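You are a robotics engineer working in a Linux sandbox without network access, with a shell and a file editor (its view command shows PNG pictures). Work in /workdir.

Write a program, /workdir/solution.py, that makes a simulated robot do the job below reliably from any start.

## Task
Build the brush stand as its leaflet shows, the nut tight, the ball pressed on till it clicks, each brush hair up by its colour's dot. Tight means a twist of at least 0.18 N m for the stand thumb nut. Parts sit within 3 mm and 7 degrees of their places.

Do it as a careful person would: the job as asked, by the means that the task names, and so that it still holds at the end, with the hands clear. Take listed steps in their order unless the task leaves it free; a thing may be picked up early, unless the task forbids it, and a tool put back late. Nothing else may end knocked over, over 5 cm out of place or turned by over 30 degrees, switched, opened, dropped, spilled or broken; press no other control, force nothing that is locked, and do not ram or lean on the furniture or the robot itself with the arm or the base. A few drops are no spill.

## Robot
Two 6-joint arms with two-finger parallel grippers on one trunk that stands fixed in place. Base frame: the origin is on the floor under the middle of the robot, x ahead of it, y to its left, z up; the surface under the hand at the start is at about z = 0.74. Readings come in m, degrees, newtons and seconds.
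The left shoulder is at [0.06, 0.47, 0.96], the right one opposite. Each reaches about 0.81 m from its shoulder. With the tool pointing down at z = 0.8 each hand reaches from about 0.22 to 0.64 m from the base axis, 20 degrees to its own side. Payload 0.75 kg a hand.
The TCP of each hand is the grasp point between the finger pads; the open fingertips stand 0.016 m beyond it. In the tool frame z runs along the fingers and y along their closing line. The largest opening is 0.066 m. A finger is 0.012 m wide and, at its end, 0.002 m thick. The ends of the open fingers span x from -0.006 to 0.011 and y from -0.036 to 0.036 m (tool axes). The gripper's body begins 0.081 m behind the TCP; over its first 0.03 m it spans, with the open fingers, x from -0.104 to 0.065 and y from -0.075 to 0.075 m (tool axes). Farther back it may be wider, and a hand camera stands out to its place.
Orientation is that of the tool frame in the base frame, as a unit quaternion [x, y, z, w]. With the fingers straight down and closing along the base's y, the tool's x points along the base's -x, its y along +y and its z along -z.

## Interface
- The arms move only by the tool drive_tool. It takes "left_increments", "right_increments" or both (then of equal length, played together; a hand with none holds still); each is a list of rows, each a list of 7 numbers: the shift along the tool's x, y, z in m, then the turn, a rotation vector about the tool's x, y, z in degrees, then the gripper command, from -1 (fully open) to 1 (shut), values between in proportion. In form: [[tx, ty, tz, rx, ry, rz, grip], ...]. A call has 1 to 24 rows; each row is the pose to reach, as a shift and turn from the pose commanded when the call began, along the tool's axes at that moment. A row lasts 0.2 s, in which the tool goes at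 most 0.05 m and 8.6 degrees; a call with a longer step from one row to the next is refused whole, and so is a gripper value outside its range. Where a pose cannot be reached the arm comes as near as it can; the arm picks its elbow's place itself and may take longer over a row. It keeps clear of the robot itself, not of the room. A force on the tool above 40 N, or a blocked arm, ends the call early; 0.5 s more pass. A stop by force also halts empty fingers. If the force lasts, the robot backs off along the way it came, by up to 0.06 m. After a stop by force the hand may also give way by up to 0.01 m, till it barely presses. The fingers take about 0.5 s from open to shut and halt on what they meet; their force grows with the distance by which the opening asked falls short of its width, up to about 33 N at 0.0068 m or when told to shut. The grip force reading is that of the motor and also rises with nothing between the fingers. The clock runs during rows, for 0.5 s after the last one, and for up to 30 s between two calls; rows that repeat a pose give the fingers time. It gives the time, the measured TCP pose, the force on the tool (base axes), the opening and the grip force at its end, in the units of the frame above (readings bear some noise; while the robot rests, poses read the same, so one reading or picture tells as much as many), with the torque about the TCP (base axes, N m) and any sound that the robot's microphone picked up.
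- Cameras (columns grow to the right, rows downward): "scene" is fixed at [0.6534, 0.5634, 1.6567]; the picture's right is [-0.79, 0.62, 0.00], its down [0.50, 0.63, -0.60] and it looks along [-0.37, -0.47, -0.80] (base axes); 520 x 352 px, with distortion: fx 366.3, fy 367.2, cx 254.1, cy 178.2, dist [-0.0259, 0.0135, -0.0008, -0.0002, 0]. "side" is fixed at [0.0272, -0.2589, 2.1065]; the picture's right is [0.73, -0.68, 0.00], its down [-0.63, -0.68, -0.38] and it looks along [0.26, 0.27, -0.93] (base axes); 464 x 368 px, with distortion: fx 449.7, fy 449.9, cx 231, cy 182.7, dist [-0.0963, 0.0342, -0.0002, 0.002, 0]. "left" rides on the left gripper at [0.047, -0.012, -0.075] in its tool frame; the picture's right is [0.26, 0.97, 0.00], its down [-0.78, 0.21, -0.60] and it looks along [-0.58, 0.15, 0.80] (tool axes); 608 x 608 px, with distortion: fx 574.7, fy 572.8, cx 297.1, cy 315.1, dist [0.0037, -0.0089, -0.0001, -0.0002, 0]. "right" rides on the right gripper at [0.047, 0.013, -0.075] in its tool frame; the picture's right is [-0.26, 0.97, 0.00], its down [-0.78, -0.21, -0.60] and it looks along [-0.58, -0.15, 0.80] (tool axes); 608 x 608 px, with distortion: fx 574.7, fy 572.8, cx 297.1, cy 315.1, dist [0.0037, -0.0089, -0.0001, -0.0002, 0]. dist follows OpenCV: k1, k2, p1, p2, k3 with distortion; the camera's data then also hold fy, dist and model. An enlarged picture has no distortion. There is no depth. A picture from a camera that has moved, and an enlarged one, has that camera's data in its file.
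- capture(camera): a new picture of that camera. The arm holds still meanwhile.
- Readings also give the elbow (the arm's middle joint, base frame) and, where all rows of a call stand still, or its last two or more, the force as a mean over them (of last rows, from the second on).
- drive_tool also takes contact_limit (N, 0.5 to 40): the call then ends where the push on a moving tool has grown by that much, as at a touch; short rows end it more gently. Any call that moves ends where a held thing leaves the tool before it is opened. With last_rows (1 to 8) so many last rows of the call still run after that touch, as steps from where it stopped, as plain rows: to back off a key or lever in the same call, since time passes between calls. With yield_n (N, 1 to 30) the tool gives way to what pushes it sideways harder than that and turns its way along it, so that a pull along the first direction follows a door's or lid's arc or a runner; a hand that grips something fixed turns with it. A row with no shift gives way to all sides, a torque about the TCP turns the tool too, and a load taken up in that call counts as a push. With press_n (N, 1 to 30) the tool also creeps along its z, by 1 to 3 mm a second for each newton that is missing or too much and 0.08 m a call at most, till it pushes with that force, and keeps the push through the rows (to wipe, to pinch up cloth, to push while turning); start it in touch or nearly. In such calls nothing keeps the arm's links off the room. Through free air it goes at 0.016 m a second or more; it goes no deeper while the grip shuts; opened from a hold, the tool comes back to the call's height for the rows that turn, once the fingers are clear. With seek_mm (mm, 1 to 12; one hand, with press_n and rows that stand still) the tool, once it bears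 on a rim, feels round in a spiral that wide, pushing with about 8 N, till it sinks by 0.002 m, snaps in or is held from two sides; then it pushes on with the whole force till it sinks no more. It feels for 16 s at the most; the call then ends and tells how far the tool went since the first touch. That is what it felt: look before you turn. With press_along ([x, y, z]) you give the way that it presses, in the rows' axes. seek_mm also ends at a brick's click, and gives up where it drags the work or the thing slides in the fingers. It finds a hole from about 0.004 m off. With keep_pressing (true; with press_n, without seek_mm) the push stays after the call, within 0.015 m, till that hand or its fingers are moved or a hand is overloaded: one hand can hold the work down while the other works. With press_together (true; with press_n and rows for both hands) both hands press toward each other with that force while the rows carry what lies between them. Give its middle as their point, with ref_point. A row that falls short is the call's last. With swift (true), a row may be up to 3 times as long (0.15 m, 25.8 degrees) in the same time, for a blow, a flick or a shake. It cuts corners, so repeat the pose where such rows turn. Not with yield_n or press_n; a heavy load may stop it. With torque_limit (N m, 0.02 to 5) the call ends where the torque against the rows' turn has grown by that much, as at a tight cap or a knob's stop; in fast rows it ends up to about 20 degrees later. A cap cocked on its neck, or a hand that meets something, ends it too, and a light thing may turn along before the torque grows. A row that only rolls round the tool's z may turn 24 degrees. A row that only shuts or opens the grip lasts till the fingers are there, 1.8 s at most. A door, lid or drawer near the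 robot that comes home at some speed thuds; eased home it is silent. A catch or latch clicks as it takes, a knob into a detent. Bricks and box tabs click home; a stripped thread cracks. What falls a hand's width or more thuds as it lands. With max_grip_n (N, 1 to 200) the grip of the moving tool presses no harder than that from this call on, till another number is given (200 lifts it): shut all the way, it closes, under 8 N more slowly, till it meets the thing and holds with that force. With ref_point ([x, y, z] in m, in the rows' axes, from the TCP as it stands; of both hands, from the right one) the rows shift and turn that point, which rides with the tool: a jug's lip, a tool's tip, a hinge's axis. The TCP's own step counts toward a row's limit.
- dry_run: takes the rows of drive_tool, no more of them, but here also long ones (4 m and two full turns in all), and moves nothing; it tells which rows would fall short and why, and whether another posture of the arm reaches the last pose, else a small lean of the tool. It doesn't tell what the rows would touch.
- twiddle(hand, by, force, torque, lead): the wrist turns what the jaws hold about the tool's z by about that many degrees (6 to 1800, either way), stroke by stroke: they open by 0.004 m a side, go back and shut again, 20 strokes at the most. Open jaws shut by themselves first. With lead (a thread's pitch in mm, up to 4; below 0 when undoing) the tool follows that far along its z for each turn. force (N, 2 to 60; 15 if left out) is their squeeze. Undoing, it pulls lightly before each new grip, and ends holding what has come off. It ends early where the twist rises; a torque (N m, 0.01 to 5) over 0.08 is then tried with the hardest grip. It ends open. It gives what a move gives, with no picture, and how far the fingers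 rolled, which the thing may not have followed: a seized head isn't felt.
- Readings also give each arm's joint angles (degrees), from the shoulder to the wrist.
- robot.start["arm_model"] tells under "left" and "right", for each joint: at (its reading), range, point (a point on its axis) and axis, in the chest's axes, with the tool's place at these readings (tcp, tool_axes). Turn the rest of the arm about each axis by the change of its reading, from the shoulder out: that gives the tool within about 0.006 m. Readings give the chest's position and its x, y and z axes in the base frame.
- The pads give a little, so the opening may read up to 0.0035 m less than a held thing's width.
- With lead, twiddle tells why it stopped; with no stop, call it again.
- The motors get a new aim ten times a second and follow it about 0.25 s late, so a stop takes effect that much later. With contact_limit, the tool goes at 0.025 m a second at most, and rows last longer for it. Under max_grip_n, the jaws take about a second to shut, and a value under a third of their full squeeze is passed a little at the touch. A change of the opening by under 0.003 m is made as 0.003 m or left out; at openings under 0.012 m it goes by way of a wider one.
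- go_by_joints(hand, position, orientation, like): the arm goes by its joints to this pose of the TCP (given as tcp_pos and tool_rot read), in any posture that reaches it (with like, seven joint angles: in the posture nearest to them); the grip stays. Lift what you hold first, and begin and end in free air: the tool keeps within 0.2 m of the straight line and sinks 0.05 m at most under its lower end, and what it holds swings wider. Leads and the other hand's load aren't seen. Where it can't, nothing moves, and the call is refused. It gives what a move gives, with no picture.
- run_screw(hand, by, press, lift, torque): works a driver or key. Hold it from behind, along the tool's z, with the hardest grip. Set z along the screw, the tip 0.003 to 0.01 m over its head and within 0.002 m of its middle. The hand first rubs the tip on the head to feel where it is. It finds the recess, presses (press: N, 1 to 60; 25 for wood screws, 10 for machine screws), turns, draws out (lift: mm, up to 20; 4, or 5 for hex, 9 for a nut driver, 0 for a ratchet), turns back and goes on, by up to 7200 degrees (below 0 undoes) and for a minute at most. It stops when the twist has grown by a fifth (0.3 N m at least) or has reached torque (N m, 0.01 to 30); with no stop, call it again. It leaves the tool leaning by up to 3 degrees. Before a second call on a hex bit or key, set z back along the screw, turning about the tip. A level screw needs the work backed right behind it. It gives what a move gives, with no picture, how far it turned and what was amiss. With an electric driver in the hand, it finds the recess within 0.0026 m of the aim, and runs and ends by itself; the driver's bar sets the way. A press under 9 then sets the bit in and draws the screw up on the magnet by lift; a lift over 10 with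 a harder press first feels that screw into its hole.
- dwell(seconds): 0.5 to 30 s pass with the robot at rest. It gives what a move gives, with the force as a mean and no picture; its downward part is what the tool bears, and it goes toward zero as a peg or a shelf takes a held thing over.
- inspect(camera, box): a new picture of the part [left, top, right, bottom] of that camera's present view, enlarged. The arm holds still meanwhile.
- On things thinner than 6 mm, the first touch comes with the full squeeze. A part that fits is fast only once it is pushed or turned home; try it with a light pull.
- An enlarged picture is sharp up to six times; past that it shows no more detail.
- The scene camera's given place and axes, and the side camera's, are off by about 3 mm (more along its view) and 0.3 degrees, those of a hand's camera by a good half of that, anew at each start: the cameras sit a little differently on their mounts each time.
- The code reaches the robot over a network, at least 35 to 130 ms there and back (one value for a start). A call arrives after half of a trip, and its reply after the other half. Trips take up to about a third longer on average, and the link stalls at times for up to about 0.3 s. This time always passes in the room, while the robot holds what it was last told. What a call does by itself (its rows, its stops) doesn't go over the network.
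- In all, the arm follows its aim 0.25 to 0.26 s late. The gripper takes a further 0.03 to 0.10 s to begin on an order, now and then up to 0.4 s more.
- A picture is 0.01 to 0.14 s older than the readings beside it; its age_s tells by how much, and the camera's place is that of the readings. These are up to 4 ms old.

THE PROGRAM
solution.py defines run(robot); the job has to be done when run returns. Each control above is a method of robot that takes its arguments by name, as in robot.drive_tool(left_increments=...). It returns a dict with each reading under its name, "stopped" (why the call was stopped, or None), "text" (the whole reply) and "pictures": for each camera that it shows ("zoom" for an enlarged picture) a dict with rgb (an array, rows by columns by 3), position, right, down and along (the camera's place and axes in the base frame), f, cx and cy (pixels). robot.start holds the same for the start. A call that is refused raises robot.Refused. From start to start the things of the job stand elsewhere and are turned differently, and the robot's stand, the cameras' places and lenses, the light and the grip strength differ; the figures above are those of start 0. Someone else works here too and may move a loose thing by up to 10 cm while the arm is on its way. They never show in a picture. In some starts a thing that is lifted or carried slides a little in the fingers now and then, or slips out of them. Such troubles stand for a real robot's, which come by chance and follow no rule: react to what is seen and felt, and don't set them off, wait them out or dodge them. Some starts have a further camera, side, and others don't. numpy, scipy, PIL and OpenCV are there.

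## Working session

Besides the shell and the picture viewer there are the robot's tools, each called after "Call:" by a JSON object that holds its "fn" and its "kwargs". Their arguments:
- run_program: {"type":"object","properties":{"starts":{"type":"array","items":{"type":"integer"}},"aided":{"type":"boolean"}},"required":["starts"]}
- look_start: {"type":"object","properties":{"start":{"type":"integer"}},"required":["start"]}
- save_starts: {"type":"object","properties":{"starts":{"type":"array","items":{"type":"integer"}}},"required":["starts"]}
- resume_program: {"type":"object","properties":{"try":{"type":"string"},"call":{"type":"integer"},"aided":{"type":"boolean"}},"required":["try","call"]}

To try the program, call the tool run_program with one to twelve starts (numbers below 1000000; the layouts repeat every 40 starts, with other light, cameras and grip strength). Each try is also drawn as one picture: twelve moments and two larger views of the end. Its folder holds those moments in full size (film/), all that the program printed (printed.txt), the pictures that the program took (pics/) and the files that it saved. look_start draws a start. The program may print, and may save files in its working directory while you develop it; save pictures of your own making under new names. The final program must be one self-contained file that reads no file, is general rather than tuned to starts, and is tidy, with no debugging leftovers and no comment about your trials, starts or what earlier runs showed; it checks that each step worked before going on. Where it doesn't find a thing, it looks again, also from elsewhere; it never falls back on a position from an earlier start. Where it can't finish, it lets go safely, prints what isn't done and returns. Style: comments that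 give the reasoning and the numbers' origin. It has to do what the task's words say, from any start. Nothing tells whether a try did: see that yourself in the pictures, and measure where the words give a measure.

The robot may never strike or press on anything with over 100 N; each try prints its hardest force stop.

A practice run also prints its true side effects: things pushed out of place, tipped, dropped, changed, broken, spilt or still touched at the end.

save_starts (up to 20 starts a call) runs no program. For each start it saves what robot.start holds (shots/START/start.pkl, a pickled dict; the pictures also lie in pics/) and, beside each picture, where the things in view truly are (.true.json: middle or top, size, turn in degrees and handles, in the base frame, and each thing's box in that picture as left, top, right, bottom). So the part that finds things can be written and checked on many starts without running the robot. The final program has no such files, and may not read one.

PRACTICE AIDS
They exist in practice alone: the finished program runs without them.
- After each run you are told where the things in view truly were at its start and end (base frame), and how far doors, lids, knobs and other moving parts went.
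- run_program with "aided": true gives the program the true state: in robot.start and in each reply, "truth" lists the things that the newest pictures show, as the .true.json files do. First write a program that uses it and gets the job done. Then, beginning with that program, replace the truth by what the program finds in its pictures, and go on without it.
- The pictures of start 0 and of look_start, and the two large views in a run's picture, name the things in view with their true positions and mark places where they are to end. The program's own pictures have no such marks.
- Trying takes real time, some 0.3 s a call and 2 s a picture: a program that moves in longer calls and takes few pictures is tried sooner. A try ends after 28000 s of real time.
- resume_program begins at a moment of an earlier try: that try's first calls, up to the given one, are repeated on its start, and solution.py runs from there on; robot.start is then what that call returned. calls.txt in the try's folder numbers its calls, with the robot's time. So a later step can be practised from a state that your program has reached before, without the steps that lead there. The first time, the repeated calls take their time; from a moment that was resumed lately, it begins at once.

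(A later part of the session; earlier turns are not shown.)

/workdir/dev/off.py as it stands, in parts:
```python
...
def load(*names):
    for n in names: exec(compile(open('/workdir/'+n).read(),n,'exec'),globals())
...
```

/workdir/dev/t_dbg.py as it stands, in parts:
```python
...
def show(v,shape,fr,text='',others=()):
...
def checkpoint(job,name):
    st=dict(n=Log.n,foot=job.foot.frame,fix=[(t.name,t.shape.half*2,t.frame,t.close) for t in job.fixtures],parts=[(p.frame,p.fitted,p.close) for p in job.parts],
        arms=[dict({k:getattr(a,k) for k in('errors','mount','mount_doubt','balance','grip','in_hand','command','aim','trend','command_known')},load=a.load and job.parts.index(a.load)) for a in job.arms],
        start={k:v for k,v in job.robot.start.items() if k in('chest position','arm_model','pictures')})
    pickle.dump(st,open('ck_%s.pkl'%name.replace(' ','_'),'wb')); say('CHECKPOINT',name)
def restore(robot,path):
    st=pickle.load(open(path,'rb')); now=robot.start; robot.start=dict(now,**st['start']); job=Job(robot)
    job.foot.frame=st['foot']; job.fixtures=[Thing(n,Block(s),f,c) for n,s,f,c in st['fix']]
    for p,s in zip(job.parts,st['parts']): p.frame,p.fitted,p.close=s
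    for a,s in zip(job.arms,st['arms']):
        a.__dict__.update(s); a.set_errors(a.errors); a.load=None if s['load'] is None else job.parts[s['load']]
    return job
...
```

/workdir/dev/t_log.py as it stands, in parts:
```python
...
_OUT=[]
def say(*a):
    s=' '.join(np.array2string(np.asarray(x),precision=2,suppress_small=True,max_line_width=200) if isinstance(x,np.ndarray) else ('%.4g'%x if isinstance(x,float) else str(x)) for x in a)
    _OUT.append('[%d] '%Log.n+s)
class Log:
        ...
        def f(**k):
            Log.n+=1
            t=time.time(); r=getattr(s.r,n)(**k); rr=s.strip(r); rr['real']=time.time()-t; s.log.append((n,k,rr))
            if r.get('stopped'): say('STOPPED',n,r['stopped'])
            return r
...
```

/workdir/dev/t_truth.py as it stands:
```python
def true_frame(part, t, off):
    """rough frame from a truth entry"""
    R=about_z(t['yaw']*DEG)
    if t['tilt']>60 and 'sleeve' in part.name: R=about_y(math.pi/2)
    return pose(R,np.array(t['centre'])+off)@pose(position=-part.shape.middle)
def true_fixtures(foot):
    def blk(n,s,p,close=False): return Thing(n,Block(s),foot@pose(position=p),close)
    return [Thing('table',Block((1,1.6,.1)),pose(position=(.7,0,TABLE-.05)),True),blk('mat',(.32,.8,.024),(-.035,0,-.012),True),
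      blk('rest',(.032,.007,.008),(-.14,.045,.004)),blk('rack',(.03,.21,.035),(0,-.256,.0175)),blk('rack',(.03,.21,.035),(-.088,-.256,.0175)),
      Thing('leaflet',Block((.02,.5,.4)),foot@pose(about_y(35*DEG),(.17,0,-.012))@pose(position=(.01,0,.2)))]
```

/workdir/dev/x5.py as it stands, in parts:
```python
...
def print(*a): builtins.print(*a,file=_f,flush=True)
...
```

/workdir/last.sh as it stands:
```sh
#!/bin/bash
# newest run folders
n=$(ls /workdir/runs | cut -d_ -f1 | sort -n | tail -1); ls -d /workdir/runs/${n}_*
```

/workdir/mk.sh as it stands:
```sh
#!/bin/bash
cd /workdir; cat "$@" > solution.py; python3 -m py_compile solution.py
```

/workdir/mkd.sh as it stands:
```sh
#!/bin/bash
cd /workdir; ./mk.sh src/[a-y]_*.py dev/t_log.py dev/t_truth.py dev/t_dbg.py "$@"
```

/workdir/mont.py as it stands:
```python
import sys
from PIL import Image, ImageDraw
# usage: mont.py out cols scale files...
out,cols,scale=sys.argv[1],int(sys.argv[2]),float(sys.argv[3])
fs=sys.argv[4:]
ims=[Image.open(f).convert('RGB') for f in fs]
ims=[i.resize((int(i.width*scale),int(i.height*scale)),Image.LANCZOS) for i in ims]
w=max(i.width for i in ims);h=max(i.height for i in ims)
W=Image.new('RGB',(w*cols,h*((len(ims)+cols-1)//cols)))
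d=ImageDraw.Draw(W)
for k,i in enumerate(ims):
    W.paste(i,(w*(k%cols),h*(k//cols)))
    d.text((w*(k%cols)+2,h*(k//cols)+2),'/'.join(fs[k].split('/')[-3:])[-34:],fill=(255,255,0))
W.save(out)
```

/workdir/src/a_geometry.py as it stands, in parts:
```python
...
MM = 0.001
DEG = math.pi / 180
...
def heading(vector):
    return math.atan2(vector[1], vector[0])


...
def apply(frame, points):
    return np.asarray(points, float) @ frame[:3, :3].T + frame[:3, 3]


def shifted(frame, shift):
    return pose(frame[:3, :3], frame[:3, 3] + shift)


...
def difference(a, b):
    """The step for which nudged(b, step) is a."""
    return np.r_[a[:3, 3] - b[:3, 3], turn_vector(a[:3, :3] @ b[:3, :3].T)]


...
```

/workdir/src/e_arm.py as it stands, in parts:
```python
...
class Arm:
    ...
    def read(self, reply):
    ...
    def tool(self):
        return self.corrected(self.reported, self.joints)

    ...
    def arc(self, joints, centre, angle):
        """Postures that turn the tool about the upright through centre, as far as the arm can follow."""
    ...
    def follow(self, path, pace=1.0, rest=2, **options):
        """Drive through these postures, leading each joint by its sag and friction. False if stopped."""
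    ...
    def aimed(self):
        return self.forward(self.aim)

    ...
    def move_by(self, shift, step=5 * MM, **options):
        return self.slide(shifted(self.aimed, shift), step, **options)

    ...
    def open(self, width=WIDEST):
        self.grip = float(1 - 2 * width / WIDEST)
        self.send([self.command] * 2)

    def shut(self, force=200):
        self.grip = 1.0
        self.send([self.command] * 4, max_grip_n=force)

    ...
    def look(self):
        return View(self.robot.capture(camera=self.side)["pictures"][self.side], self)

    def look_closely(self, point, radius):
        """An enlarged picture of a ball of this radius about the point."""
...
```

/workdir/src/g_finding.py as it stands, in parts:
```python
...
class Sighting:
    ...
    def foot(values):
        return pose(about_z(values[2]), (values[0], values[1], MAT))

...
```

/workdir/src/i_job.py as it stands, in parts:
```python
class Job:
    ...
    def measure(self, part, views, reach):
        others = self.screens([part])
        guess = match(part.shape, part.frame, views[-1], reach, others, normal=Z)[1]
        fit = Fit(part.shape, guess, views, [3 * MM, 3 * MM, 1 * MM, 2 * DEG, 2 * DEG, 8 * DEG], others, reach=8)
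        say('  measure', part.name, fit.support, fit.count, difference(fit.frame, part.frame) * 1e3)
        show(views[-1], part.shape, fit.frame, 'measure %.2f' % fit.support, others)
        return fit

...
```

```bash
cd /workdir && d=$(./last.sh); cat $d/out.txt | cut -c1-150; python mont.py /tmp/m1.png 6 0.4 $(ls $d/dbg_*.jpg | tail -12)
```

```text
[1] down [-0.01 -0.96 23.63] az 39.9 lag -1.1 -0.12 [ 1.3 -0.7  3.7] [ 0.18  0.29 -0.01] -0.03 0.0244 []
[2] down [-0.33 -0.79 19.82] az 39.9 lag -0.9 -0.14 [ 0.8 -1.6  3.3] [0.14 0.27 0.01] -0.05 0.0244 []
[3] down [-1.02 -0.17 15.42] az 39.9 lag -1.2 -0.11 [ 1.3 -2.   4.2] [ 0.17  0.25 -0.05] 0.02 0.0244 []
[4] down [-0.38 -0.67 12.22] az 39.9 lag -0.5 -0.17 [ 1.1 -1.6  4.3] [0.17 0.23 0.01] -0.03 0.0244 []
[5] down [-1.05 -0.08  7.12] az 40.0 lag -1.5 -0.05 [ 3.  -2.2  3. ] [ 0.18  0.21 -0.01] -0.01 0.0244 []
[6] down [-0.51 -0.35  5.75] az 39.9 lag -0.4 -0.10 [ 0.9 -0.6  3. ] [0.19 0.19 0.03] -0.04 0.0244 []
[7] down [-0.41 -0.44  5.64] az 39.9 lag 2.0 -0.10 [ 2.2 -1.2  7.1] [0.26 0.28 0.02] -0.04 0.0244 []
[9] turn -45 [-0.46 -0.2   5.68] az -5.3 lag 2.0 -0.34 [-17.4  17.3   1.4] [ 0.02 -0.42  0.09] 0.06 0.0244 []
[11] open [-0.31 -0.67  4.  ] az -5.3 lag 0.3 -0.36 [-14.6  13.7  -1.9] [-0.05 -0.28  0.02] 0.08 0.0363 []
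[12] turn 45 [-1.19 -1.26  2.03] az 39.9 lag -1.7 -0.15 [ 13.8 -15.2  -2.4] [ 0.15  0.26 -0.05] 0.01 0.0363 []
[13]   measure thumb nut 0.7934 121 [ 0.76  0.96  3.42 10.16 -0.5  -0.3 ]
[13] nut [-0.43 -0.3   5.45] [([0.465, 0.01, 0.886], -125.0)]
[15] turn 45 [-0.74 -1.65  3.99] az 85.2 lag 0.3 0.18 [-11.   14.6  -1.3] [-0.24 -0.11 -0.09] 0.01 0.0363 []
[16] shut [ 0.26 -0.93  4.2 ] az 85.4 lag 0.5 0.35 [-10.5  14.2   0.8] [-0.24 -0.05  0.02] -0.10 0.0251 []
[17] turn -45 [-0.23 -0.87  3.94] az 40.3 lag 0.2 0.25 [ 12.3 -13.1   0.2] [ 0.15 -0.12 -0.01] 0.07 0.0251 []
[18] turn -45 [-0.46 -0.39  3.4 ] az -5.0 lag -0.3 -0.03 [-15.5  14.3  -0.7] [-0.05 -0.31  0.09] 0.02 0.0251 []
[19] open [-0.63 -0.87  3.9 ] az -5.0 lag 0.2 -0.06 [-4.8  5.   0.1] [ 0.24  0.14 -0.12] 0.06 0.0361 []
[20] turn 45 [-1.07 -1.18  1.9 ] az 39.9 lag -1.8 -0.15 [ 14.8 -14.4  -1.2] [ 0.15  0.27 -0.01] -0.03 0.0361 []
[21]   measure thumb nut 0.7775 126 [ 0.72  1.01  3.37 12.48  0.92 -0.08]
[21] nut [-0.35 -0.17  5.27] [([0.465, 0.01, 0.886], 143.0)]
[23] turn 45 [-0.11 -1.88  3.96] az 85.0 lag 0.3 -0.06 [-10.7  14.4  -0.5] [-0.28 -0.05 -0.05] -0.05 0.0361 []
[24] shut [ 1.28 -0.98  3.99] az 85.3 lag 0.3 0.21 [-11.2  16.8  -0.3] [-0.27 -0.16 -0.05] -0.04 0.0251 []
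[25] turn -45 [ 0.18 -1.48  3.81] az 40.1 lag 0.1 0.04 [ 14.7 -17.1  -0.9] [ 0.35  0.09 -0.02] 0.07 0.0251 []
[26] turn -45 [-0.95 -0.9   3.49] az -5.0 lag -0.2 -0.02 [-14.4  12.4  -0.9] [-0.09 -0.34  0.04] 0.08 0.0251 []
[27] open [-0.38 -1.81  2.98] az -5.0 lag -0.7 -0.03 [ 6.2 -5.3  3.2] [ 0.27  0.14 -0.11] 0.04 0.0361 []
[28] turn 45 [-1.43 -0.81  2.42] az 40.1 lag -1.3 0.02 [ 10.9 -11.2  -1.7] [0.04 0.18 0.03] -0.07 0.0361 []
[29]   measure thumb nut 0.8365 125 [ 0.93  0.58  2.66 11.85  3.   -0.07]
[29] nut [-0.49 -0.22  5.08] [([0.465, 0.01, 0.886], 53.0)]
[31] turn 45 [-0.74 -0.54  4.34] az 85.0 lag 0.7 -0.05 [-11.9  15.2  -2.3] [-0.27 -0.06 -0.07] -0.02 0.0361 []
[32] shut [ 0.24 -0.79  4.78] az 85.3 lag 1.1 0.21 [-3.7  5.   3.7] [0.3  0.07 0.12] -0.01 0.0251 []
[33] turn -45 [-0.32 -0.81  4.64] az 40.1 lag 0.9 0.07 [ 7.  -7.7 -1. ] [ 0.14 -0.17  0.  ] 0.08 0.0251 []
[34] turn -45 [-0.73 -0.27  4.5 ] az -4.7 lag 0.8 0.30 [-13.4  12.9  -1.2] [-0.04 -0.37  0.06] 0.07 0.0251 []
[35] open [-0.56 -1.19  4.1 ] az -5.0 lag 0.4 -0.03 [-1.9  3.   2.2] [ 0.1   0.31 -0.1 ] -0.02 0.0361 []
[36] turn 45 [-1.8  -0.33  2.72] az 39.8 lag -1.0 -0.23 [ 14.7 -14.3  -1.2] [ 0.15  0.26 -0.03] -0.01 0.0361 []
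[37]   measure thumb nut 0.7914 126 [ 1.53  0.23  2.15 10.92  4.69  0.24]
[37] nut [-0.27 -0.09  4.88] [([0.465, 0.01, 0.885], -36.0)]
[39] turn 45 [ 0.15 -0.21  4.97] az 85.2 lag 1.3 0.20 [-10.3  15.6  -1.5] [-0.24 -0.11 -0.09] 0.01 0.0361 []
[40] shut [ 0.45 -0.86  3.38] az 85.4 lag -0.3 0.34 [-10.6  14.9  -0.2] [-0.28 -0.06 -0.1 ] -0.00 0.0251 []
[41] turn -45 [-0.04 -0.96  3.33] az 40.0 lag -0.4 -0.00 [ 9.1 -9.9 -0.6] [-0.06 -0.35  0.05] 0.03 0.0251 []
[42] turn -45 [-0.6  -0.8   3.27] az -4.8 lag -0.4 0.12 [-16.1  14.2   0.4] [-0.04 -0.38  0.11] 0.03 0.0251 []
[43] open [ 0.08 -1.93  2.56] az -5.1 lag -1.1 -0.12 [ 6.1 -4.9  2.9] [ 0.24  0.11 -0.08] 0.03 0.0361 []
[44] turn 45 [-0.84 -0.04  1.91] az 39.9 lag -1.8 -0.13 [ 14.2 -14.7  -1.8] [0.12 0.21 0.  ] -0.03 0.0361 []
[45]   measure thumb nut 0.8317 126 [ 0.62 -0.32  2.6  11.2   2.09  0.05]
[45] nut [-0.22 -0.36  4.51] [([0.465, 0.01, 0.885], -126.0)]
[47] turn 45 [-0.4   0.16  3.54] az 85.0 lag -0.1 -0.05 [-10.8  14.7  -1. ] [-0.25  0.   -0.07] -0.02 0.0361 []
[48] shut [-0.24 -0.86  3.09] az 85.4 lag -0.6 0.34 [-10.2  14.3   0.5] [-0.35 -0.14 -0.1 ] -0.02 0.0251 []
[49] turn -45 [-0.57 -0.42  3.04] az 40.1 lag -0.7 0.04 [ 5.4 -6.1 -2.9] [-0.05 -0.28  0.03] 0.04 0.0251 []
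[50] turn -45 [-1.   -0.14  2.97] az -4.8 lag -0.7 0.17 [-13.5  11.8  -0.5] [-0.06 -0.33  0.09] 0.03 0.0251 []
[50] CHECKPOINT turning
```

View /tmp/m1.png

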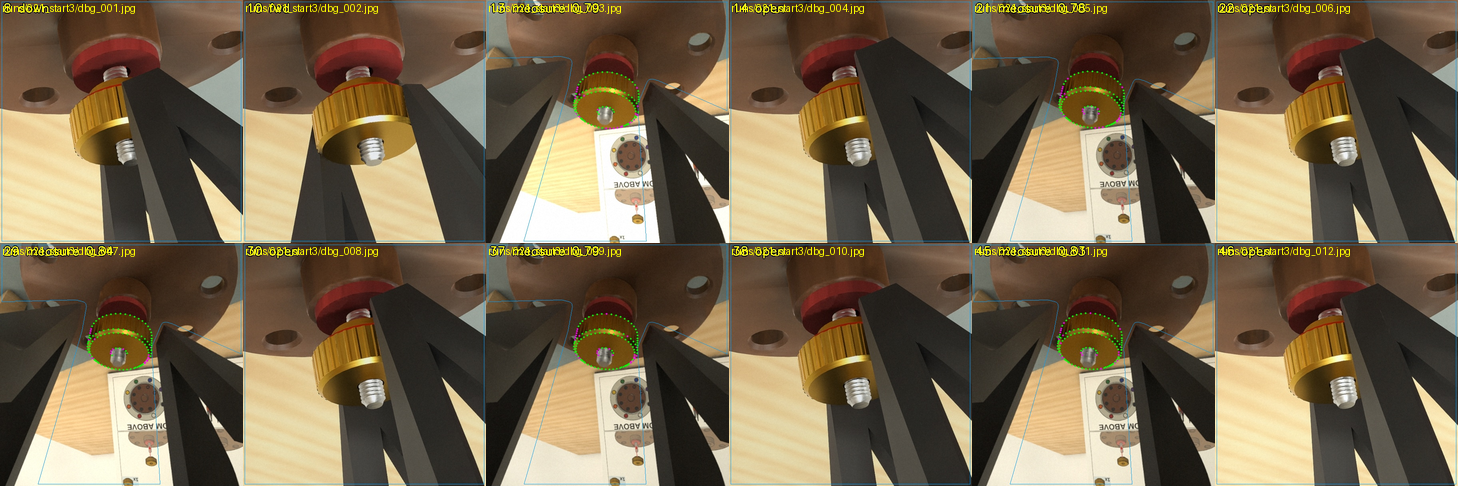

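```bash
cd /workdir && cat > dev/t6.py <<'E'
def main(robot):
    job=restore(robot,'/workdir/runs/021_start3/ck_turning.pkl')
    nut=job.stack[6]; arm,o=job.arms; top=apply(job.foot.frame,.135*Z); goal=job.foot.frame@nut.seat
    def peek(t): show(o.look_closely(top,.03),None,None,t)
    def st(t):
        here=arm.tool@arm.in_hand
        say(t,difference(here,goal)[:3]*1e3,'az %.1f'%(heading(arm.tool[:3,1])/DEG),'lag %.1f %.2f'%tuple(difference(arm.tool,arm.aimed)[[2,5]]*(1e3,1/DEG)),arm.force,arm.moment,'%.2f'%float(arm.moment@arm.tool[:3,2]),arm.opening,[l for l in arm.reply['text'].split('\n') if 'ound' in l])
    def go(a,p=0):
        c=(arm.aimed@arm.in_hand)[:3,3]; arm.follow(arm.arc(arm.aim,c,a*DEG),rest=0)
        if p: st('turn %d'%a)
    def meas():
        nut.frame=shifted(goal,(arm.tool@arm.in_hand-goal)[2,3]*Z); f=job.measure(nut,[arm.look()],2*MM); h=difference(f.frame,goal)[2]; _OUT.pop()
        say('nut',h*1e3,[(t['centre'],t['yaw']) for t in robot.log[-1][2]['truth'] if 'nut' in t['name'] or 'foot' in t['name']]); return h
    for k in range(24):
        arm.open(.036); arm.move_by(-.2*MM*Z,rest=0); go(90); h=meas(); arm.shut(10)
        if h>.9*MM: go(-90)
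        else:
            for i in range(3): go(-30,1)
            if arm.moment@arm.tool[:3,2]>.16: break
    meas(); arm.open(.036); go(60); meas(); peek('seated'); checkpoint(job,'seated'); arm.shut(); st('shut')
    for k in range(16):
        go(-3,1)
        if k%4==3: meas()
    peek('end')
E
./mkd.sh dev/t6.py
```

```text
(no output)
```

Call:
{"fn": "resume_program", "kwargs": {"try": "021_start3", "call": 387, "aided": true}}

```text
start 3: the program ran to its end; ended at 907 s after 193 calls; force stops 0; side effects: stand nut is still touched; picture: runs/022_start3/film.png
truly, at the start (base frame, m): brush stand foot middle [0.465, 0.01, 0.825], turned -90.0 degrees; drip dish middle [0.36, 0.185, 0.76], turned -90.0 degrees; short sleeve middle [0.466, 0.244, 0.759], turned -91.0 degrees; socket disc middle [0.317, 0.39, 0.763], turned 142.0 degrees; long sleeve middle [0.621, 0.242, 0.751], turned 89.0 degrees; guide disc middle [0.537, 0.332, 0.761], turned -93.0 degrees; fibre washer middle [0.325, 0.055, 0.761], turned -90.0 degrees; red-handled brush middle [0.467, -0.219, 0.847], turned -90.0 degrees; orange-handled brush middle [0.377, -0.275, 0.847], turned -90.0 degrees; yellow-handled brush middle [0.465, -0.329, 0.847], turned -90.0 degrees; green-handled brush middle [0.377, -0.163, 0.847], turned -90.0 degrees; blue-handled brush middle [0.377, -0.327, 0.847], turned -90.0 degrees; purple-handled brush middle [0.467, -0.163, 0.847], turned -90.0 degrees; black-handled brush middle [0.377, -0.219, 0.847], turned -90.0 degrees; white-handled brush middle [0.465, -0.273, 0.847], turned -90.0 degrees; stand thumb nut middle [0.325, -0.01, 0.759], turned -90.0 degrees
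truly, at the end (base frame, m): brush stand foot middle [0.465, 0.01, 0.825], turned -90.0 degrees; drip dish middle [0.465, 0.01, 0.774], turned 180.0 degrees; socket disc middle [0.465, 0.01, 0.807], turned -94.0 degrees; long sleeve middle [0.465, 0.01, 0.835], turned -52.0 degrees; guide disc middle [0.465, 0.01, 0.861], turned -95.0 degrees; fibre washer middle [0.464, 0.01, 0.871], turned -153.0 degrees; red-handled brush middle [0.467, -0.219, 0.847], turned -90.0 degrees; orange-handled brush middle [0.377, -0.275, 0.847], turned -90.0 degrees; yellow-handled brush middle [0.465, -0.329, 0.847], turned -90.0 degrees; green-handled brush middle [0.377, -0.163, 0.847], turned -90.0 degrees; blue-handled brush middle [0.377, -0.327, 0.847], turned -90.0 degrees; purple-handled brush middle [0.467, -0.163, 0.847], turned -90.0 degrees; black-handled brush middle [0.377, -0.219, 0.847], turned -90.0 degrees; white-handled brush middle [0.465, -0.273, 0.847], turned -90.0 degrees; stand thumb nut middle [0.465, 0.01, 0.88], turned -144.0 degrees; ball knob middle [0.279, 0.076, 0.763], turned 66.0 degrees
```

```bash
cd /workdir && d=$(./last.sh); cat $d/out.txt | cut -c1-170 | tail -n +10
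```

```text
[58] nut 2.263 [([0.465, 0.01, 0.825], -90.0), ([0.465, 0.01, 0.883], 54.0)]
[64] nut 1.702 [([0.465, 0.01, 0.825], -90.0), ([0.465, 0.01, 0.882], -35.0)]
[70] nut 1.571 [([0.465, 0.01, 0.825], -90.0), ([0.465, 0.01, 0.882], -125.0)]
[76] nut 0.5817 [([0.465, 0.01, 0.825], -90.0), ([0.465, 0.01, 0.882], 145.0)]
[78] turn -30 [-0.75 -0.79  1.82] az 55.1 lag 0.7 0.05 [ 6.7 -9.3 -1.1] [ 0.02 -0.19 -0.02] 0.06 0.0249 []
[79] turn -30 [-0.52 -0.21  1.73] az 24.9 lag 0.6 -0.12 [-11.8  12.2  -1.2] [-0.11 -0.36  0.09] 0.01 0.0251 []
[80] turn -30 [-0.68 -0.06  1.39] az -4.6 lag 0.3 0.33 [-14.2  12.8   0.7] [-0.1  -0.36  0.13] 0.00 0.0249 []
[84] nut 1.102 [([0.465, 0.01, 0.825], -90.0), ([0.465, 0.01, 0.882], 55.0)]
[90] nut 0.6864 [([0.465, 0.01, 0.825], -90.0), ([0.465, 0.01, 0.881], -36.0)]
[92] turn -30 [-0.28 -0.95  0.69] az 55.1 lag -0.0 0.02 [ 14.  -18.3   0.6] [0.33 0.01 0.  ] 0.09 0.0251 []
[93] turn -30 [-0.56 -0.47  0.55] az 24.9 lag -0.1 -0.12 [-11.9  12.2   0.2] [-0.05 -0.38  0.05] 0.07 0.0251 []
[94] turn -30 [-0.53 -0.38  0.51] az -4.9 lag -0.2 0.02 [-2.2  2.9  2.1] [ 0.22  0.1  -0.02] -0.02 0.0251 []
[98] nut 0.5541 [([0.465, 0.01, 0.825], -90.0), ([0.465, 0.01, 0.881], -125.0)]
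[100] turn -30 [-0.58 -0.84 -0.02] az 54.9 lag -0.5 -0.17 [ 13.7 -16.8  -0.7] [0.36 0.07 0.02] 0.07 0.0251 []
[101] turn -30 [-0.92 -0.16 -0.26] az 25.2 lag -0.8 0.14 [-12.4  10.8  -0.7] [-0.15 -0.39  0.09] 0.02 0.0251 []
[102] turn -30 [-0.68  0.29 -0.21] az -4.8 lag -0.7 0.12 [-15.1  14.1  -1.2] [-0.02 -0.39  0.11] 0.03 0.0251 []
[106] nut 0.2464 [([0.465, 0.01, 0.825], -90.0), ([0.465, 0.01, 0.881], 145.0)]
[108] turn -30 [ 0.03 -1.03  1.5 ] az 55.1 lag 1.2 0.03 [ 14.  -18.2  -1. ] [0.33 0.04 0.04] 0.05 0.0251 []
[109] turn -30 [-0.43 -0.98  1.12] az 25.5 lag 0.8 0.43 [-11.6  10.7  -1. ] [-0.08 -0.36  0.14] -0.03 0.0251 []
[110] turn -30 [-0.57 -0.62  0.97] az -4.6 lag 0.7 0.34 [-12.9  12.   -1. ] [-0.09 -0.41  0.15] 0.00 0.0251 []
[114] nut -0.04644 [([0.465, 0.01, 0.825], -90.0), ([0.465, 0.01, 0.881], 55.0)]
[116] turn -30 [-1.05 -0.11  1.69] az 55.1 lag 1.6 0.01 [ 11.5 -14.8  -1. ] [0.34 0.14 0.05] 0.02 0.0251 []
[117] turn -30 [-0.85  0.21  1.35] az 25.5 lag 1.3 0.46 [-14.5  14.2   0.3] [-0.05 -0.29  0.07] 0.02 0.0251 []
[118] turn -30 [-0.88  0.59  1.49] az -4.2 lag 1.4 0.76 [-13.5  12.    0.1] [-0.02 -0.3   0.19] -0.07 0.0251 []
[122] nut -0.09237 [([0.465, 0.01, 0.825], -90.0), ([0.465, 0.01, 0.88], -33.0)]
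[124] turn -30 [-1.08 -0.33 -0.05] az 55.6 lag 0.0 0.53 [ 12.2 -15.8  -1.1] [0.31 0.03 0.1 ] -0.01 0.0251 []
[125] turn -30 [-1.03 -0.05 -0.35] az 25.5 lag -0.2 0.48 [-10.   10.4  -2.2] [-0.05 -0.3   0.16] -0.07 0.0253 []
[126] turn -30 [-0.94 -0.39  0.09] az -4.4 lag 0.2 0.58 [-14.8  13.7  -2. ] [-0.22 -0.2   0.18] -0.09 0.0251 []
[130] nut -0.3317 [([0.465, 0.01, 0.825], -90.0), ([0.465, 0.01, 0.88], -82.0)]
[132] turn -30 [-1.36 -0.28  0.79] az 55.6 lag 1.1 0.60 [ 14.  -17.4  -1.1] [0.32 0.1  0.16] -0.08 0.0253 []
[133] turn -30 [-0.8  -0.63  0.73] az 25.9 lag 1.0 0.81 [-7.7  8.4 -1.2] [-0.1  -0.28  0.13] -0.05 0.0251 []
[134] turn -30 [-0.73 -0.88  0.48] az -4.4 lag 0.8 0.59 [-13.7  12.9  -2. ] [-0.08 -0.27  0.14] -0.03 0.0255 []
[138] nut -0.257 [([0.465, 0.01, 0.825], -90.0), ([0.465, 0.01, 0.88], -98.0)]
[140] turn -30 [-1.24 -0.4  -0.69] az 54.9 lag -0.2 -0.19 [ 12.9 -16.8  -0.7] [0.31 0.09 0.03] 0.04 0.0251 []
[141] turn -30 [-0.83 -0.11 -0.55] az 25.6 lag -0.0 0.56 [-8.5  9.4 -1.1] [-0.1  -0.31  0.1 ] -0.01 0.0253 []
[142] turn -30 [-0.63 -0.39  0.21] az -4.3 lag 0.7 0.70 [-14.6  12.6  -1.5] [-0.07 -0.28  0.19] -0.08 0.0255 []
[146] nut -0.8037 [([0.465, 0.01, 0.825], -90.0), ([0.465, 0.01, 0.88], -99.0)]
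[148] turn -30 [-0.69 -0.5  -0.5 ] az 55.3 lag 0.2 0.26 [ 13.4 -16.4  -1.4] [0.32 0.08 0.07] 0.01 0.0253 []
[149] turn -30 [-1.1   0.6  -0.87] az 25.2 lag -0.2 0.19 [-12.1  12.8  -1.9] [-0.07 -0.32  0.09] 0.01 0.0253 []
[150] turn -30 [-0.81 -0.23 -0.32] az -4.1 lag 0.4 0.87 [-14.6  13.1  -2.2] [-0.05 -0.28  0.19] -0.08 0.0253 []
[154] nut -0.3869 [([0.465, 0.01, 0.825], -90.0), ([0.465, 0.01, 0.88], -101.0)]
[156] turn -30 [-0.91 -0.55  0.09] az 55.4 lag 1.0 0.38 [ 10.9 -15.1  -0.8] [0.34 0.11 0.03] 0.04 0.0253 []
[157] turn -30 [-0.31 -1.04  0.13] az 25.4 lag 1.0 0.32 [-11.   10.9  -1.6] [-0.12 -0.3   0.06] 0.02 0.0253 []
[158] turn -30 [-0.83 -0.49  0.2 ] az -4.3 lag 1.1 0.66 [-13.9  13.1  -1.1] [-0.01 -0.27  0.14] -0.04 0.0253 []
[162] nut -0.3208 [([0.465, 0.01, 0.825], -90.0), ([0.465, 0.01, 0.88], -102.0)]
[164] turn -30 [-0.59 -0.7  -0.88] az 55.3 lag 0.2 0.28 [ 10.9 -13.9   0.3] [0.2  0.   0.08] -0.02 0.0251 []
[165] turn -30 [-0.97 -0.08 -1.04] az 25.2 lag 0.1 0.13 [-12.7  12.4   0.2] [-0.1  -0.35  0.04] 0.06 0.0253 []
[166] turn -30 [-0.82 -1.35 -0.8 ] az -4.4 lag 0.3 0.55 [-15.4  11.7   0.2] [-0.07 -0.29  0.18] -0.07 0.0253 []
[167] nut -0.5419 [([0.465, 0.01, 0.825], -90.0), ([0.465, 0.01, 0.88], -104.0)]
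[170] nut -0.8809 [([0.465, 0.01, 0.825], -90.0), ([0.465, 0.01, 0.88], -104.0)]
[171] CHECKPOINT seated
[172] shut [-0.25 -0.82  0.43] az 55.3 lag 1.5 0.26 [-1.7  2.5  1.9] [0.13 0.31 0.  ] -0.03 0.0244 []
[173] turn -3 [-0.31 -0.85  0.59] az 52.7 lag 1.7 0.62 [ 14.1 -18.4  -0.4] [ 0.45 -0.07  0.17] -0.02 0.0244 []
[174] turn -3 [-0.42 -0.82  0.57] az 50.3 lag 1.7 1.26 [  8.4 -10.1  -3.8] [-0.13 -0.2   0.16] -0.14 0.0244 []
[175] turn -3 [-0.38 -1.17  0.65] az 47.1 lag 1.7 1.10 [ 13.8 -16.   -1. ] [0.29 0.08 0.14] -0.08 0.0244 []
[176] turn -3 [-0.45 -1.12  0.63] az 44.2 lag 1.7 1.19 [ 6.9 -9.3 -2.8] [ 0.22 -0.04  0.15] -0.08 0.0244 []
[177] nut -0.6052 [([0.465, 0.01, 0.825], -90.0), ([0.465, 0.01, 0.88], -115.0)]
[178] turn -3 [-0.54 -0.95  0.51] az 40.7 lag 1.6 0.70 [-9.5  9.7 -0.1] [-0.11 -0.42  0.11] -0.01 0.0244 []
[179] turn -3 [-0.41 -0.7   0.35] az 37.8 lag 1.5 0.72 [-1.3  0.   2.3] [0.4  0.01 0.14] -0.05 0.0244 []
[180] turn -3 [-0.48 -0.65  0.36] az 34.9 lag 1.5 0.82 [-11.7  12.    0.7] [-0.07 -0.33  0.2 ] -0.11 0.0244 []
[181] turn -3 [-0.48 -0.66  0.28] az 32.1 lag 1.4 1.04 [-4.8  4.7  0.9] [ 0.09 -0.18  0.2 ] -0.12 0.0244 []
[182] nut -0.4372 [([0.465, 0.01, 0.825], -90.0), ([0.465, 0.01, 0.88], -127.0)]
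[183] turn -3 [-0.65 -0.76  0.3 ] az 29.1 lag 1.4 1.10 [-10.6  10.7  -1.1] [-0.09 -0.39  0.21] -0.09 0.0244 []
[184] turn -3 [-0.65 -0.76  0.24] az 26.0 lag 1.3 0.95 [-11.6  12.3  -0.6] [-0.07 -0.37  0.23] -0.11 0.0244 []
[185] turn -3 [-0.69 -0.75  0.3 ] az 23.2 lag 1.4 1.16 [-11.   11.6  -0.3] [-0.05 -0.32  0.25] -0.14 0.0244 []
[186] turn -3 [-0.68 -0.59  0.43] az 19.9 lag 1.5 0.89 [-12.4  11.5  -0.3] [-0.04 -0.38  0.26] -0.12 0.0244 []
[187] nut -0.5958 [([0.465, 0.01, 0.825], -90.0), ([0.465, 0.01, 0.88], -138.0)]
[188] turn -3 [-0.74 -0.6   0.39] az 17.1 lag 1.5 1.03 [-13.1  11.6   0.4] [-0.03 -0.37  0.27] -0.13 0.0244 []
[189] turn -3 [-0.72 -0.62  0.37] az 14.1 lag 1.5 1.01 [-12.4  12.4  -2.2] [-0.05 -0.36  0.22] -0.09 0.0244 []
[190] turn -3 [-0.76 -0.83  0.36] az 11.2 lag 1.4 1.11 [-12.9  10.5  -1.4] [-0.08 -0.3   0.25] -0.14 0.0244 []
[191] turn -3 [-0.55 -0.32  0.41] az 8.3 lag 1.5 1.24 [-14.   12.6  -1.2] [-0.07 -0.37  0.2 ] -0.06 0.0244 []
[192] nut -0.4939 [([0.465, 0.01, 0.825], -90.0), ([0.465, 0.01, 0.88], -144.0)]
```

```bash
cd /workdir && python - <<'E'
s=open('dev/t6.py').read()
s=s[:s.index("    for k in range(24)")].replace("021_start3/ck_turning","022_start3/ck_seated").replace("""[(t['centre'],t['yaw']) for t in robot.log[-1][2]['truth'] if 'nut' in t['name'] or 'foot' in t['name']]""","""[(t['name'][-8:],t['centre'][2],t['yaw']) for t in robot.log[-1][2]['truth'] if any(k in t['name'] for k in ('nut','foot','disc','washer'))]""")+'''    for j in range(5):
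        arm.shut(); st('shut')
        for k in range(4): go(-15,1)
        meas(); arm.open(.036); go(60); meas()
    peek('end'); checkpoint(job,'tight')
'''
open('dev/t6.py','w').write(s)
E
./mkd.sh dev/t6.py
```

```text
(no output)
```

Call:
{"fn": "resume_program", "kwargs": {"try": "022_start3", "call": 558, "aided": true}}

```text
start 3: the program ran to its end; ended at 946 s after 46 calls; force stops 0; side effects: none; picture: runs/023_start3/film.png
truly, at the start (base frame, m): brush stand foot middle [0.465, 0.01, 0.825], turned -90.0 degrees; drip dish middle [0.36, 0.185, 0.76], turned -90.0 degrees; short sleeve middle [0.466, 0.244, 0.759], turned -91.0 degrees; socket disc middle [0.317, 0.39, 0.763], turned 142.0 degrees; long sleeve middle [0.621, 0.242, 0.751], turned 89.0 degrees; guide disc middle [0.537, 0.332, 0.761], turned -93.0 degrees; fibre washer middle [0.325, 0.055, 0.761], turned -90.0 degrees; red-handled brush middle [0.467, -0.219, 0.847], turned -90.0 degrees; orange-handled brush middle [0.377, -0.275, 0.847], turned -90.0 degrees; yellow-handled brush middle [0.465, -0.329, 0.847], turned -90.0 degrees; green-handled brush middle [0.377, -0.163, 0.847], turned -90.0 degrees; blue-handled brush middle [0.377, -0.327, 0.847], turned -90.0 degrees; purple-handled brush middle [0.467, -0.163, 0.847], turned -90.0 degrees; black-handled brush middle [0.377, -0.219, 0.847], turned -90.0 degrees; white-handled brush middle [0.465, -0.273, 0.847], turned -90.0 degrees; stand thumb nut middle [0.325, -0.01, 0.759], turned -90.0 degrees
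truly, at the end (base frame, m): brush stand foot middle [0.466, 0.01, 0.825], turned -91.0 degrees; drip dish middle [0.466, 0.01, 0.774], turned 179.0 degrees; socket disc middle [0.466, 0.01, 0.807], turned -94.0 degrees; long sleeve middle [0.466, 0.01, 0.835], turned -52.0 degrees; guide disc middle [0.466, 0.01, 0.861], turned -95.0 degrees; fibre washer middle [0.465, 0.01, 0.871], turned -151.0 degrees; red-handled brush middle [0.467, -0.219, 0.847], turned -90.0 degrees; orange-handled brush middle [0.377, -0.275, 0.847], turned -90.0 degrees; yellow-handled brush middle [0.465, -0.329, 0.847], turned -90.0 degrees; blue-handled brush middle [0.377, -0.327, 0.847], turned -90.0 degrees; purple-handled brush middle [0.467, -0.163, 0.847], turned -90.0 degrees; black-handled brush middle [0.377, -0.219, 0.847], turned -90.0 degrees; white-handled brush middle [0.465, -0.273, 0.847], turned -90.0 degrees; stand thumb nut middle [0.466, 0.01, 0.88], turned -174.0 degrees; ball knob middle [0.279, 0.076, 0.763], turned 66.0 degrees; brush stand board middle [0.435, 0.01, 0.764], turned -90.0 degrees
```

```bash
cd /workdir && d=$(./last.sh); cat $d/out.txt | cut -c1-190; python - <<E
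import pickle
log=pickle.load(open('$d/log.pkl','rb'))
print([l for l in log if l[0]=='capture'][-1][2]['truth'][:8]); print([l for l in log if l[0]=='drive_tool'][-3][2].keys())
E
```

```text
[1] shut [-0.35 -0.82  0.53] az 55.3 lag 1.6 0.26 [-1.4  2.2  1.7] [0.12 0.32 0.02] -0.05 0.0244 []
[2] turn -15 [-0.32 -1.07  0.51] az 40.5 lag 1.6 0.45 [ 6.  -7.5 -3.9] [-0.01 -0.41  0.19] -0.07 0.0244 []
[3] turn -15 [-0.51 -0.95  0.54] az 26.1 lag 1.6 1.05 [-10.1  10.3  -0.9] [-0.12 -0.31  0.18] -0.09 0.0244 []
[4] turn -15 [-0.63 -1.18  0.44] az 11.2 lag 1.5 1.19 [-13.5  11.9  -0.7] [-0.05 -0.33  0.29] -0.16 0.0244 []
[5] turn -15 [-0.72 -1.29  0.48] az -3.6 lag 1.6 1.31 [-15.9  13.7   0. ] [-0.08 -0.35  0.28] -0.14 0.0244 []
[6] nut -0.5397 [('and foot', 0.825, -90.0), ('ket disc', 0.807, -94.0), ('ide disc', 0.861, -95.0), ('e washer', 0.871, -149.0), ('humb nut', 0.88, -151.0)]
[9] nut -0.4577 [('and foot', 0.825, -90.0), ('ket disc', 0.807, -94.0), ('ide disc', 0.861, -94.0), ('e washer', 0.871, -149.0), ('humb nut', 0.88, -151.0)]
[10] shut [-0.62 -0.98  0.91] az 55.3 lag 2.0 0.29 [-0.9  3.2  2.9] [0.16 0.27 0.05] -0.06 0.0244 []
[11] turn -15 [-0.52 -0.74  0.73] az 40.9 lag 1.8 0.85 [ 13.9 -15.2  -0.5] [0.39 0.07 0.14] -0.07 0.0244 []
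[12] turn -15 [-1.53  0.91  0.56] az 26.5 lag 1.7 1.49 [-12.3  12.3   0.6] [ 0.18 -0.18  0.33] -0.23 0.0244 []
[13] turn -15 [-1.39  2.64  0.47] az 11.5 lag 1.6 1.45 [-17.7  16.7   2.5] [ 0.1  -0.36  0.35] -0.20 0.0246 []
[14] turn -15 [0.26 6.26 0.86] az -3.2 lag 2.0 1.76 [-20.2  21.1   3.2] [ 0.12 -0.34  0.36] -0.23 0.024 []
[15] nut -0.2033 [('and foot', 0.825, -91.0), ('ket disc', 0.807, -94.0), ('ide disc', 0.861, -95.0), ('e washer', 0.872, -150.0), ('humb nut', 0.88, -172.0)]
[18] nut -0.5334 [('and foot', 0.825, -91.0), ('ket disc', 0.807, -94.0), ('ide disc', 0.861, -95.0), ('e washer', 0.871, -150.0), ('humb nut', 0.88, -172.0)]
[19] shut [-0.19 -0.17  0.61] az 55.1 lag 1.7 0.06 [-10.   12.5   0.1] [-0.32 -0.11 -0.04] -0.03 0.0249 []
[20] turn -15 [-0.09  0.01  0.52] az 40.8 lag 1.6 0.74 [ 7.4 -6.8 -2.6] [-0.15 -0.26  0.15] -0.10 0.0244 []
[21] turn -15 [-0.06  0.01  0.63] az 26.2 lag 1.7 1.20 [-11.   10.9  -0.1] [-0.04 -0.21  0.17] -0.10 0.0244 []
[22] turn -15 [-0.39  2.72  0.49] az 12.2 lag 1.6 2.13 [-16.7  16.8   0.6] [ 0.03 -0.35  0.42] -0.28 0.0246 []
[23] turn -15 [0.33 6.24 0.55] az -3.1 lag 1.7 1.87 [-20.5  19.5   1.7] [ 0.1  -0.36  0.33] -0.20 0.024 []
[24] nut -0.3859 [('and foot', 0.825, -91.0), ('ket disc', 0.807, -94.0), ('ide disc', 0.861, -95.0), ('e washer', 0.871, -150.0), ('humb nut', 0.88, -173.0)]
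[27] nut -1.011 [('and foot', 0.825, -91.0), ('ket disc', 0.807, -94.0), ('ide disc', 0.861, -95.0), ('e washer', 0.871, -150.0), ('humb nut', 0.88, -173.0)]
[28] shut [ 0.6  -0.38  0.83] az 55.1 lag 1.9 0.09 [-11.1  13.   -0.3] [-0.31 -0.06 -0.05] -0.03 0.0249 []
[29] turn -15 [-0.11  0.28  0.83] az 40.7 lag 1.9 0.61 [ 15.2 -16.   -0.9] [0.37 0.03 0.16] -0.08 0.0244 []
[30] turn -15 [0.02 0.51 0.44] az 25.9 lag 1.5 0.82 [-10.9  10.1   1. ] [-0.05 -0.33  0.19] -0.08 0.0244 []
[31] turn -15 [-0.5   2.48  0.87] az 11.9 lag 2.0 1.84 [-15.9  14.4   1.8] [ 0.06 -0.34  0.43] -0.29 0.0244 []
[32] turn -15 [0.68 5.95 1.04] az -3.3 lag 2.2 1.69 [-19.4  19.    1.3] [ 0.1  -0.36  0.33] -0.20 0.024 []
[33] nut -0.4997 [('and foot', 0.825, -91.0), ('ket disc', 0.807, -94.0), ('ide disc', 0.861, -95.0), ('e washer', 0.871, -151.0), ('humb nut', 0.88, -174.0)]
[36] nut -0.6063 [('and foot', 0.825, -91.0), ('ket disc', 0.807, -94.0), ('ide disc', 0.861, -95.0), ('e washer', 0.871, -151.0), ('humb nut', 0.88, -174.0)]
[37] shut [-0.38  0.11  0.81] az 55.2 lag 1.9 0.16 [-0.9  2.5  2. ] [ 0.07  0.29 -0.02] -0.02 0.0249 []
[38] turn -15 [-0.01 -0.01  0.53] az 41.0 lag 1.6 0.97 [ 4.  -4.9 -2.7] [-0.12 -0.33  0.12] -0.05 0.0246 []
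[39] turn -15 [ 0.28 -0.05  0.34] az 26.1 lag 1.4 1.04 [-13.1  12.2  -0.2] [-0.05 -0.32  0.23] -0.12 0.0244 []
[40] turn -15 [ 0.36 -0.21  0.55] az 12.0 lag 1.6 2.00 [-11.4  10.9  -0.7] [-0.05 -0.32  0.42] -0.29 0.0246 []
[41] turn -15 [0.37 0.3  0.38] az -3.8 lag 1.5 1.11 [-14.2  12.1  -0.3] [-0.04 -0.33  0.25] -0.12 0.0246 []
[42] nut -0.3665 [('and foot', 0.825, -91.0), ('ket disc', 0.807, -94.0), ('ide disc', 0.861, -95.0), ('e washer', 0.871, -151.0), ('humb nut', 0.88, -174.0)]
[45] nut -0.5647 [('and foot', 0.825, -91.0), ('ket disc', 0.807, -94.0), ('ide disc', 0.861, -95.0), ('e washer', 0.871, -151.0), ('humb nut', 0.88, -174.0)]
[46] CHECKPOINT tight
[{'name': 'brush stand foot', 'centre': [0.466, 0.01, 0.825], 'size': [0.152, 0.152, 0.146], 'yaw': -91.0, 'tilt': 0, 'foot_top_z': [0.752, 0.898]}, {'name': 'drip dish', 'centre': [0.466, 0.01, 0.774], 'size': [0.111, 0.111, 0.016], 'yaw': 179.0, 'tilt': 0, 'foot_top_z': [0.766, 0.782]}, {'name': 'socket disc', 'centre': [0.466, 0.01, 0.807], 'size': [0.098, 0.098, 0.023], 'yaw': -94.0, 'tilt': 0, 'foot_top_z': [0.795, 0.819]}, {'name': 'long sleeve', 'centre': [0.466, 0.01, 0.835], 'size': [0.023, 0.023, 0.034], 'yaw': -52.0, 'tilt': 180, 'foot_top_z': [0.818, 0.852]}, {'name': 'guide disc', 'centre': [0.466, 0.01, 0.861], 'size': [0.098, 0.098, 0.018], 'yaw': -95.0, 'tilt': 0, 'foot_top_z': [0.852, 0.87]}, {'name': 'fibre washer', 'centre': [0.465, 0.01, 0.871], 'size': [0.022, 0.022, 0.003], 'yaw': -151.0, 'tilt': 0, 'foot_top_z': [0.87, 0.873]}, {'name': 'red-handled brush', 'centre': [0.467, -0.219, 0.847], 'size': [0.01, 0.01, 0.19], 'yaw': -90.0, 'tilt': 178, 'foot_top_z': [0.752, 0.942]}, {'name': 'orange-handled brush', 'centre': [0.377, -0.275, 0.847], 'size': [0.01, 0.01, 0.19], 'yaw': -90.0, 'tilt': 178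, 'foot_top_z': [0.752, 0.942]}]
dict_keys(['stopped', 'text', 'time_s', 'left_tcp_pos', 'left_tool_rot', 'left_wrist_force', 'left_moment', 'left_grip_width', 'left_finger_force', 'left_joint angles', 'left_elbow', 'right_tcp_pos', 'right_tool_rot', 'right_wrist_force', 'right_moment', 'right_grip_width', 'right_finger_force', 'right_joint angles', 'right_elbow', "left joints allow a turn about the tool's z of", 'chest position', 'chest axes', 'truth', 'pictures', 'call', 'real'])
```

```bash
cd /workdir && python - <<E
import pickle
log=pickle.load(open('runs/022_start3/log.pkl','rb'))
for l in log:
    if l[0]=='capture': print(l[2]['call'],[(t['name'][:6],t['yaw']) for t in l[2]['truth'] if 'handled' not in t['name'] and 'ball' not in t['name']])
E
```

```text
4 [('brush ', -90.0), ('drip d', 180.0), ('socket', -91.0), ('guide ', -90.0), ('fibre ', -129.0), ('stand ', 144.0), ('brush ', -90.0)]
10 [('brush ', -90.0), ('drip d', 180.0), ('socket', -91.0), ('guide ', -90.0), ('fibre ', -129.0), ('stand ', 52.0), ('brush ', -90.0)]
16 [('brush ', -90.0), ('drip d', 180.0), ('socket', -91.0), ('guide ', -90.0), ('fibre ', -129.0), ('stand ', -37.0), ('brush ', -90.0)]
22 [('brush ', -90.0), ('drip d', 180.0), ('socket', -91.0), ('guide ', -90.0), ('fibre ', -129.0), ('stand ', -127.0), ('brush ', -90.0)]
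28 [('brush ', -90.0), ('drip d', 180.0), ('socket', -91.0), ('guide ', -90.0), ('fibre ', -129.0), ('stand ', 143.0), ('brush ', -90.0)]
34 [('brush ', -90.0), ('drip d', 180.0), ('socket', -91.0), ('guide ', -90.0), ('fibre ', -129.0), ('stand ', 53.0), ('brush ', -90.0)]
40 [('brush ', -90.0), ('drip d', 180.0), ('socket', -91.0), ('guide ', -90.0), ('fibre ', -129.0), ('stand ', -36.0), ('brush ', -90.0)]
46 [('brush ', -90.0), ('drip d', 180.0), ('socket', -91.0), ('guide ', -90.0), ('fibre ', -129.0), ('stand ', -126.0), ('brush ', -90.0)]
52 [('brush ', -90.0), ('drip d', 180.0), ('socket', -91.0), ('guide ', -90.0), ('fibre ', -129.0), ('stand ', 144.0), ('brush ', -90.0)]
58 [('brush ', -90.0), ('drip d', 180.0), ('socket', -91.0), ('guide ', -90.0), ('fibre ', -129.0), ('stand ', 54.0), ('brush ', -90.0)]
64 [('brush ', -90.0), ('drip d', 180.0), ('socket', -91.0), ('guide ', -90.0), ('fibre ', -129.0), ('stand ', -35.0), ('brush ', -90.0)]
70 [('brush ', -90.0), ('drip d', 180.0), ('socket', -91.0), ('guide ', -90.0), ('fibre ', -129.0), ('stand ', -125.0), ('brush ', -90.0)]
76 [('brush ', -90.0), ('drip d', 180.0), ('socket', -91.0), ('guide ', -90.0), ('fibre ', -129.0), ('stand ', 145.0), ('brush ', -90.0)]
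84 [('brush ', -90.0), ('drip d', 180.0), ('socket', -91.0), ('guide ', -90.0), ('fibre ', -129.0), ('stand ', 55.0), ('brush ', -90.0)]
90 [('brush ', -90.0), ('drip d', 180.0), ('socket', -91.0), ('guide ', -90.0), ('fibre ', -129.0), ('stand ', -36.0), ('brush ', -90.0)]
98 [('brush ', -90.0), ('drip d', 180.0), ('socket', -91.0), ('guide ', -90.0), ('fibre ', -129.0), ('stand ', -125.0), ('brush ', -90.0)]
106 [('brush ', -90.0), ('drip d', 180.0), ('socket', -91.0), ('guide ', -90.0), ('fibre ', -130.0), ('stand ', 145.0), ('brush ', -90.0)]
114 [('brush ', -90.0), ('drip d', 180.0), ('socket', -92.0), ('guide ', -92.0), ('fibre ', -134.0), ('stand ', 55.0), ('brush ', -90.0)]
122 [('brush ', -90.0), ('drip d', 180.0), ('socket', -94.0), ('guide ', -94.0), ('fibre ', -137.0), ('stand ', -33.0), ('brush ', -90.0)]
130 [('brush ', -90.0), ('drip d', 180.0), ('socket', -94.0), ('guide ', -94.0), ('fibre ', -139.0), ('stand ', -82.0), ('brush ', -90.0)]
138 [('brush ', -90.0), ('drip d', 180.0), ('socket', -94.0), ('guide ', -94.0), ('fibre ', -141.0), ('stand ', -98.0), ('brush ', -90.0)]
146 [('brush ', -90.0), ('drip d', 180.0), ('socket', -94.0), ('guide ', -94.0), ('fibre ', -142.0), ('stand ', -99.0), ('brush ', -90.0)]
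154 [('brush ', -90.0), ('drip d', 180.0), ('socket', -94.0), ('guide ', -94.0), ('fibre ', -143.0), ('stand ', -101.0), ('brush ', -90.0)]
162 [('brush ', -90.0), ('drip d', 180.0), ('socket', -94.0), ('guide ', -94.0), ('fibre ', -144.0), ('stand ', -102.0), ('brush ', -90.0)]
167 [('brush ', -90.0), ('drip d', 180.0), ('socket', -94.0), ('guide ', -94.0), ('fibre ', -145.0), ('stand ', -104.0), ('brush ', -90.0)]
170 [('brush ', -90.0), ('drip d', 180.0), ('socket', -94.0), ('guide ', -94.0), ('fibre ', -145.0), ('stand ', -104.0), ('brush ', -90.0)]
177 [('brush ', -90.0), ('drip d', 180.0), ('socket', -94.0), ('guide ', -94.0), ('fibre ', -147.0), ('stand ', -115.0), ('brush ', -90.0)]
182 [('brush ', -90.0), ('drip d', 180.0), ('socket', -94.0), ('guide ', -95.0), ('fibre ', -149.0), ('stand ', -127.0), ('brush ', -90.0)]
187 [('brush ', -90.0), ('drip d', 180.0), ('socket', -94.0), ('guide ', -95.0), ('fibre ', -151.0), ('stand ', -138.0), ('brush ', -90.0)]
192 [('brush ', -90.0), ('drip d', 180.0), ('socket', -94.0), ('guide ', -95.0), ('fibre ', -153.0), ('stand ', -144.0), ('brush ', -90.0)]
```

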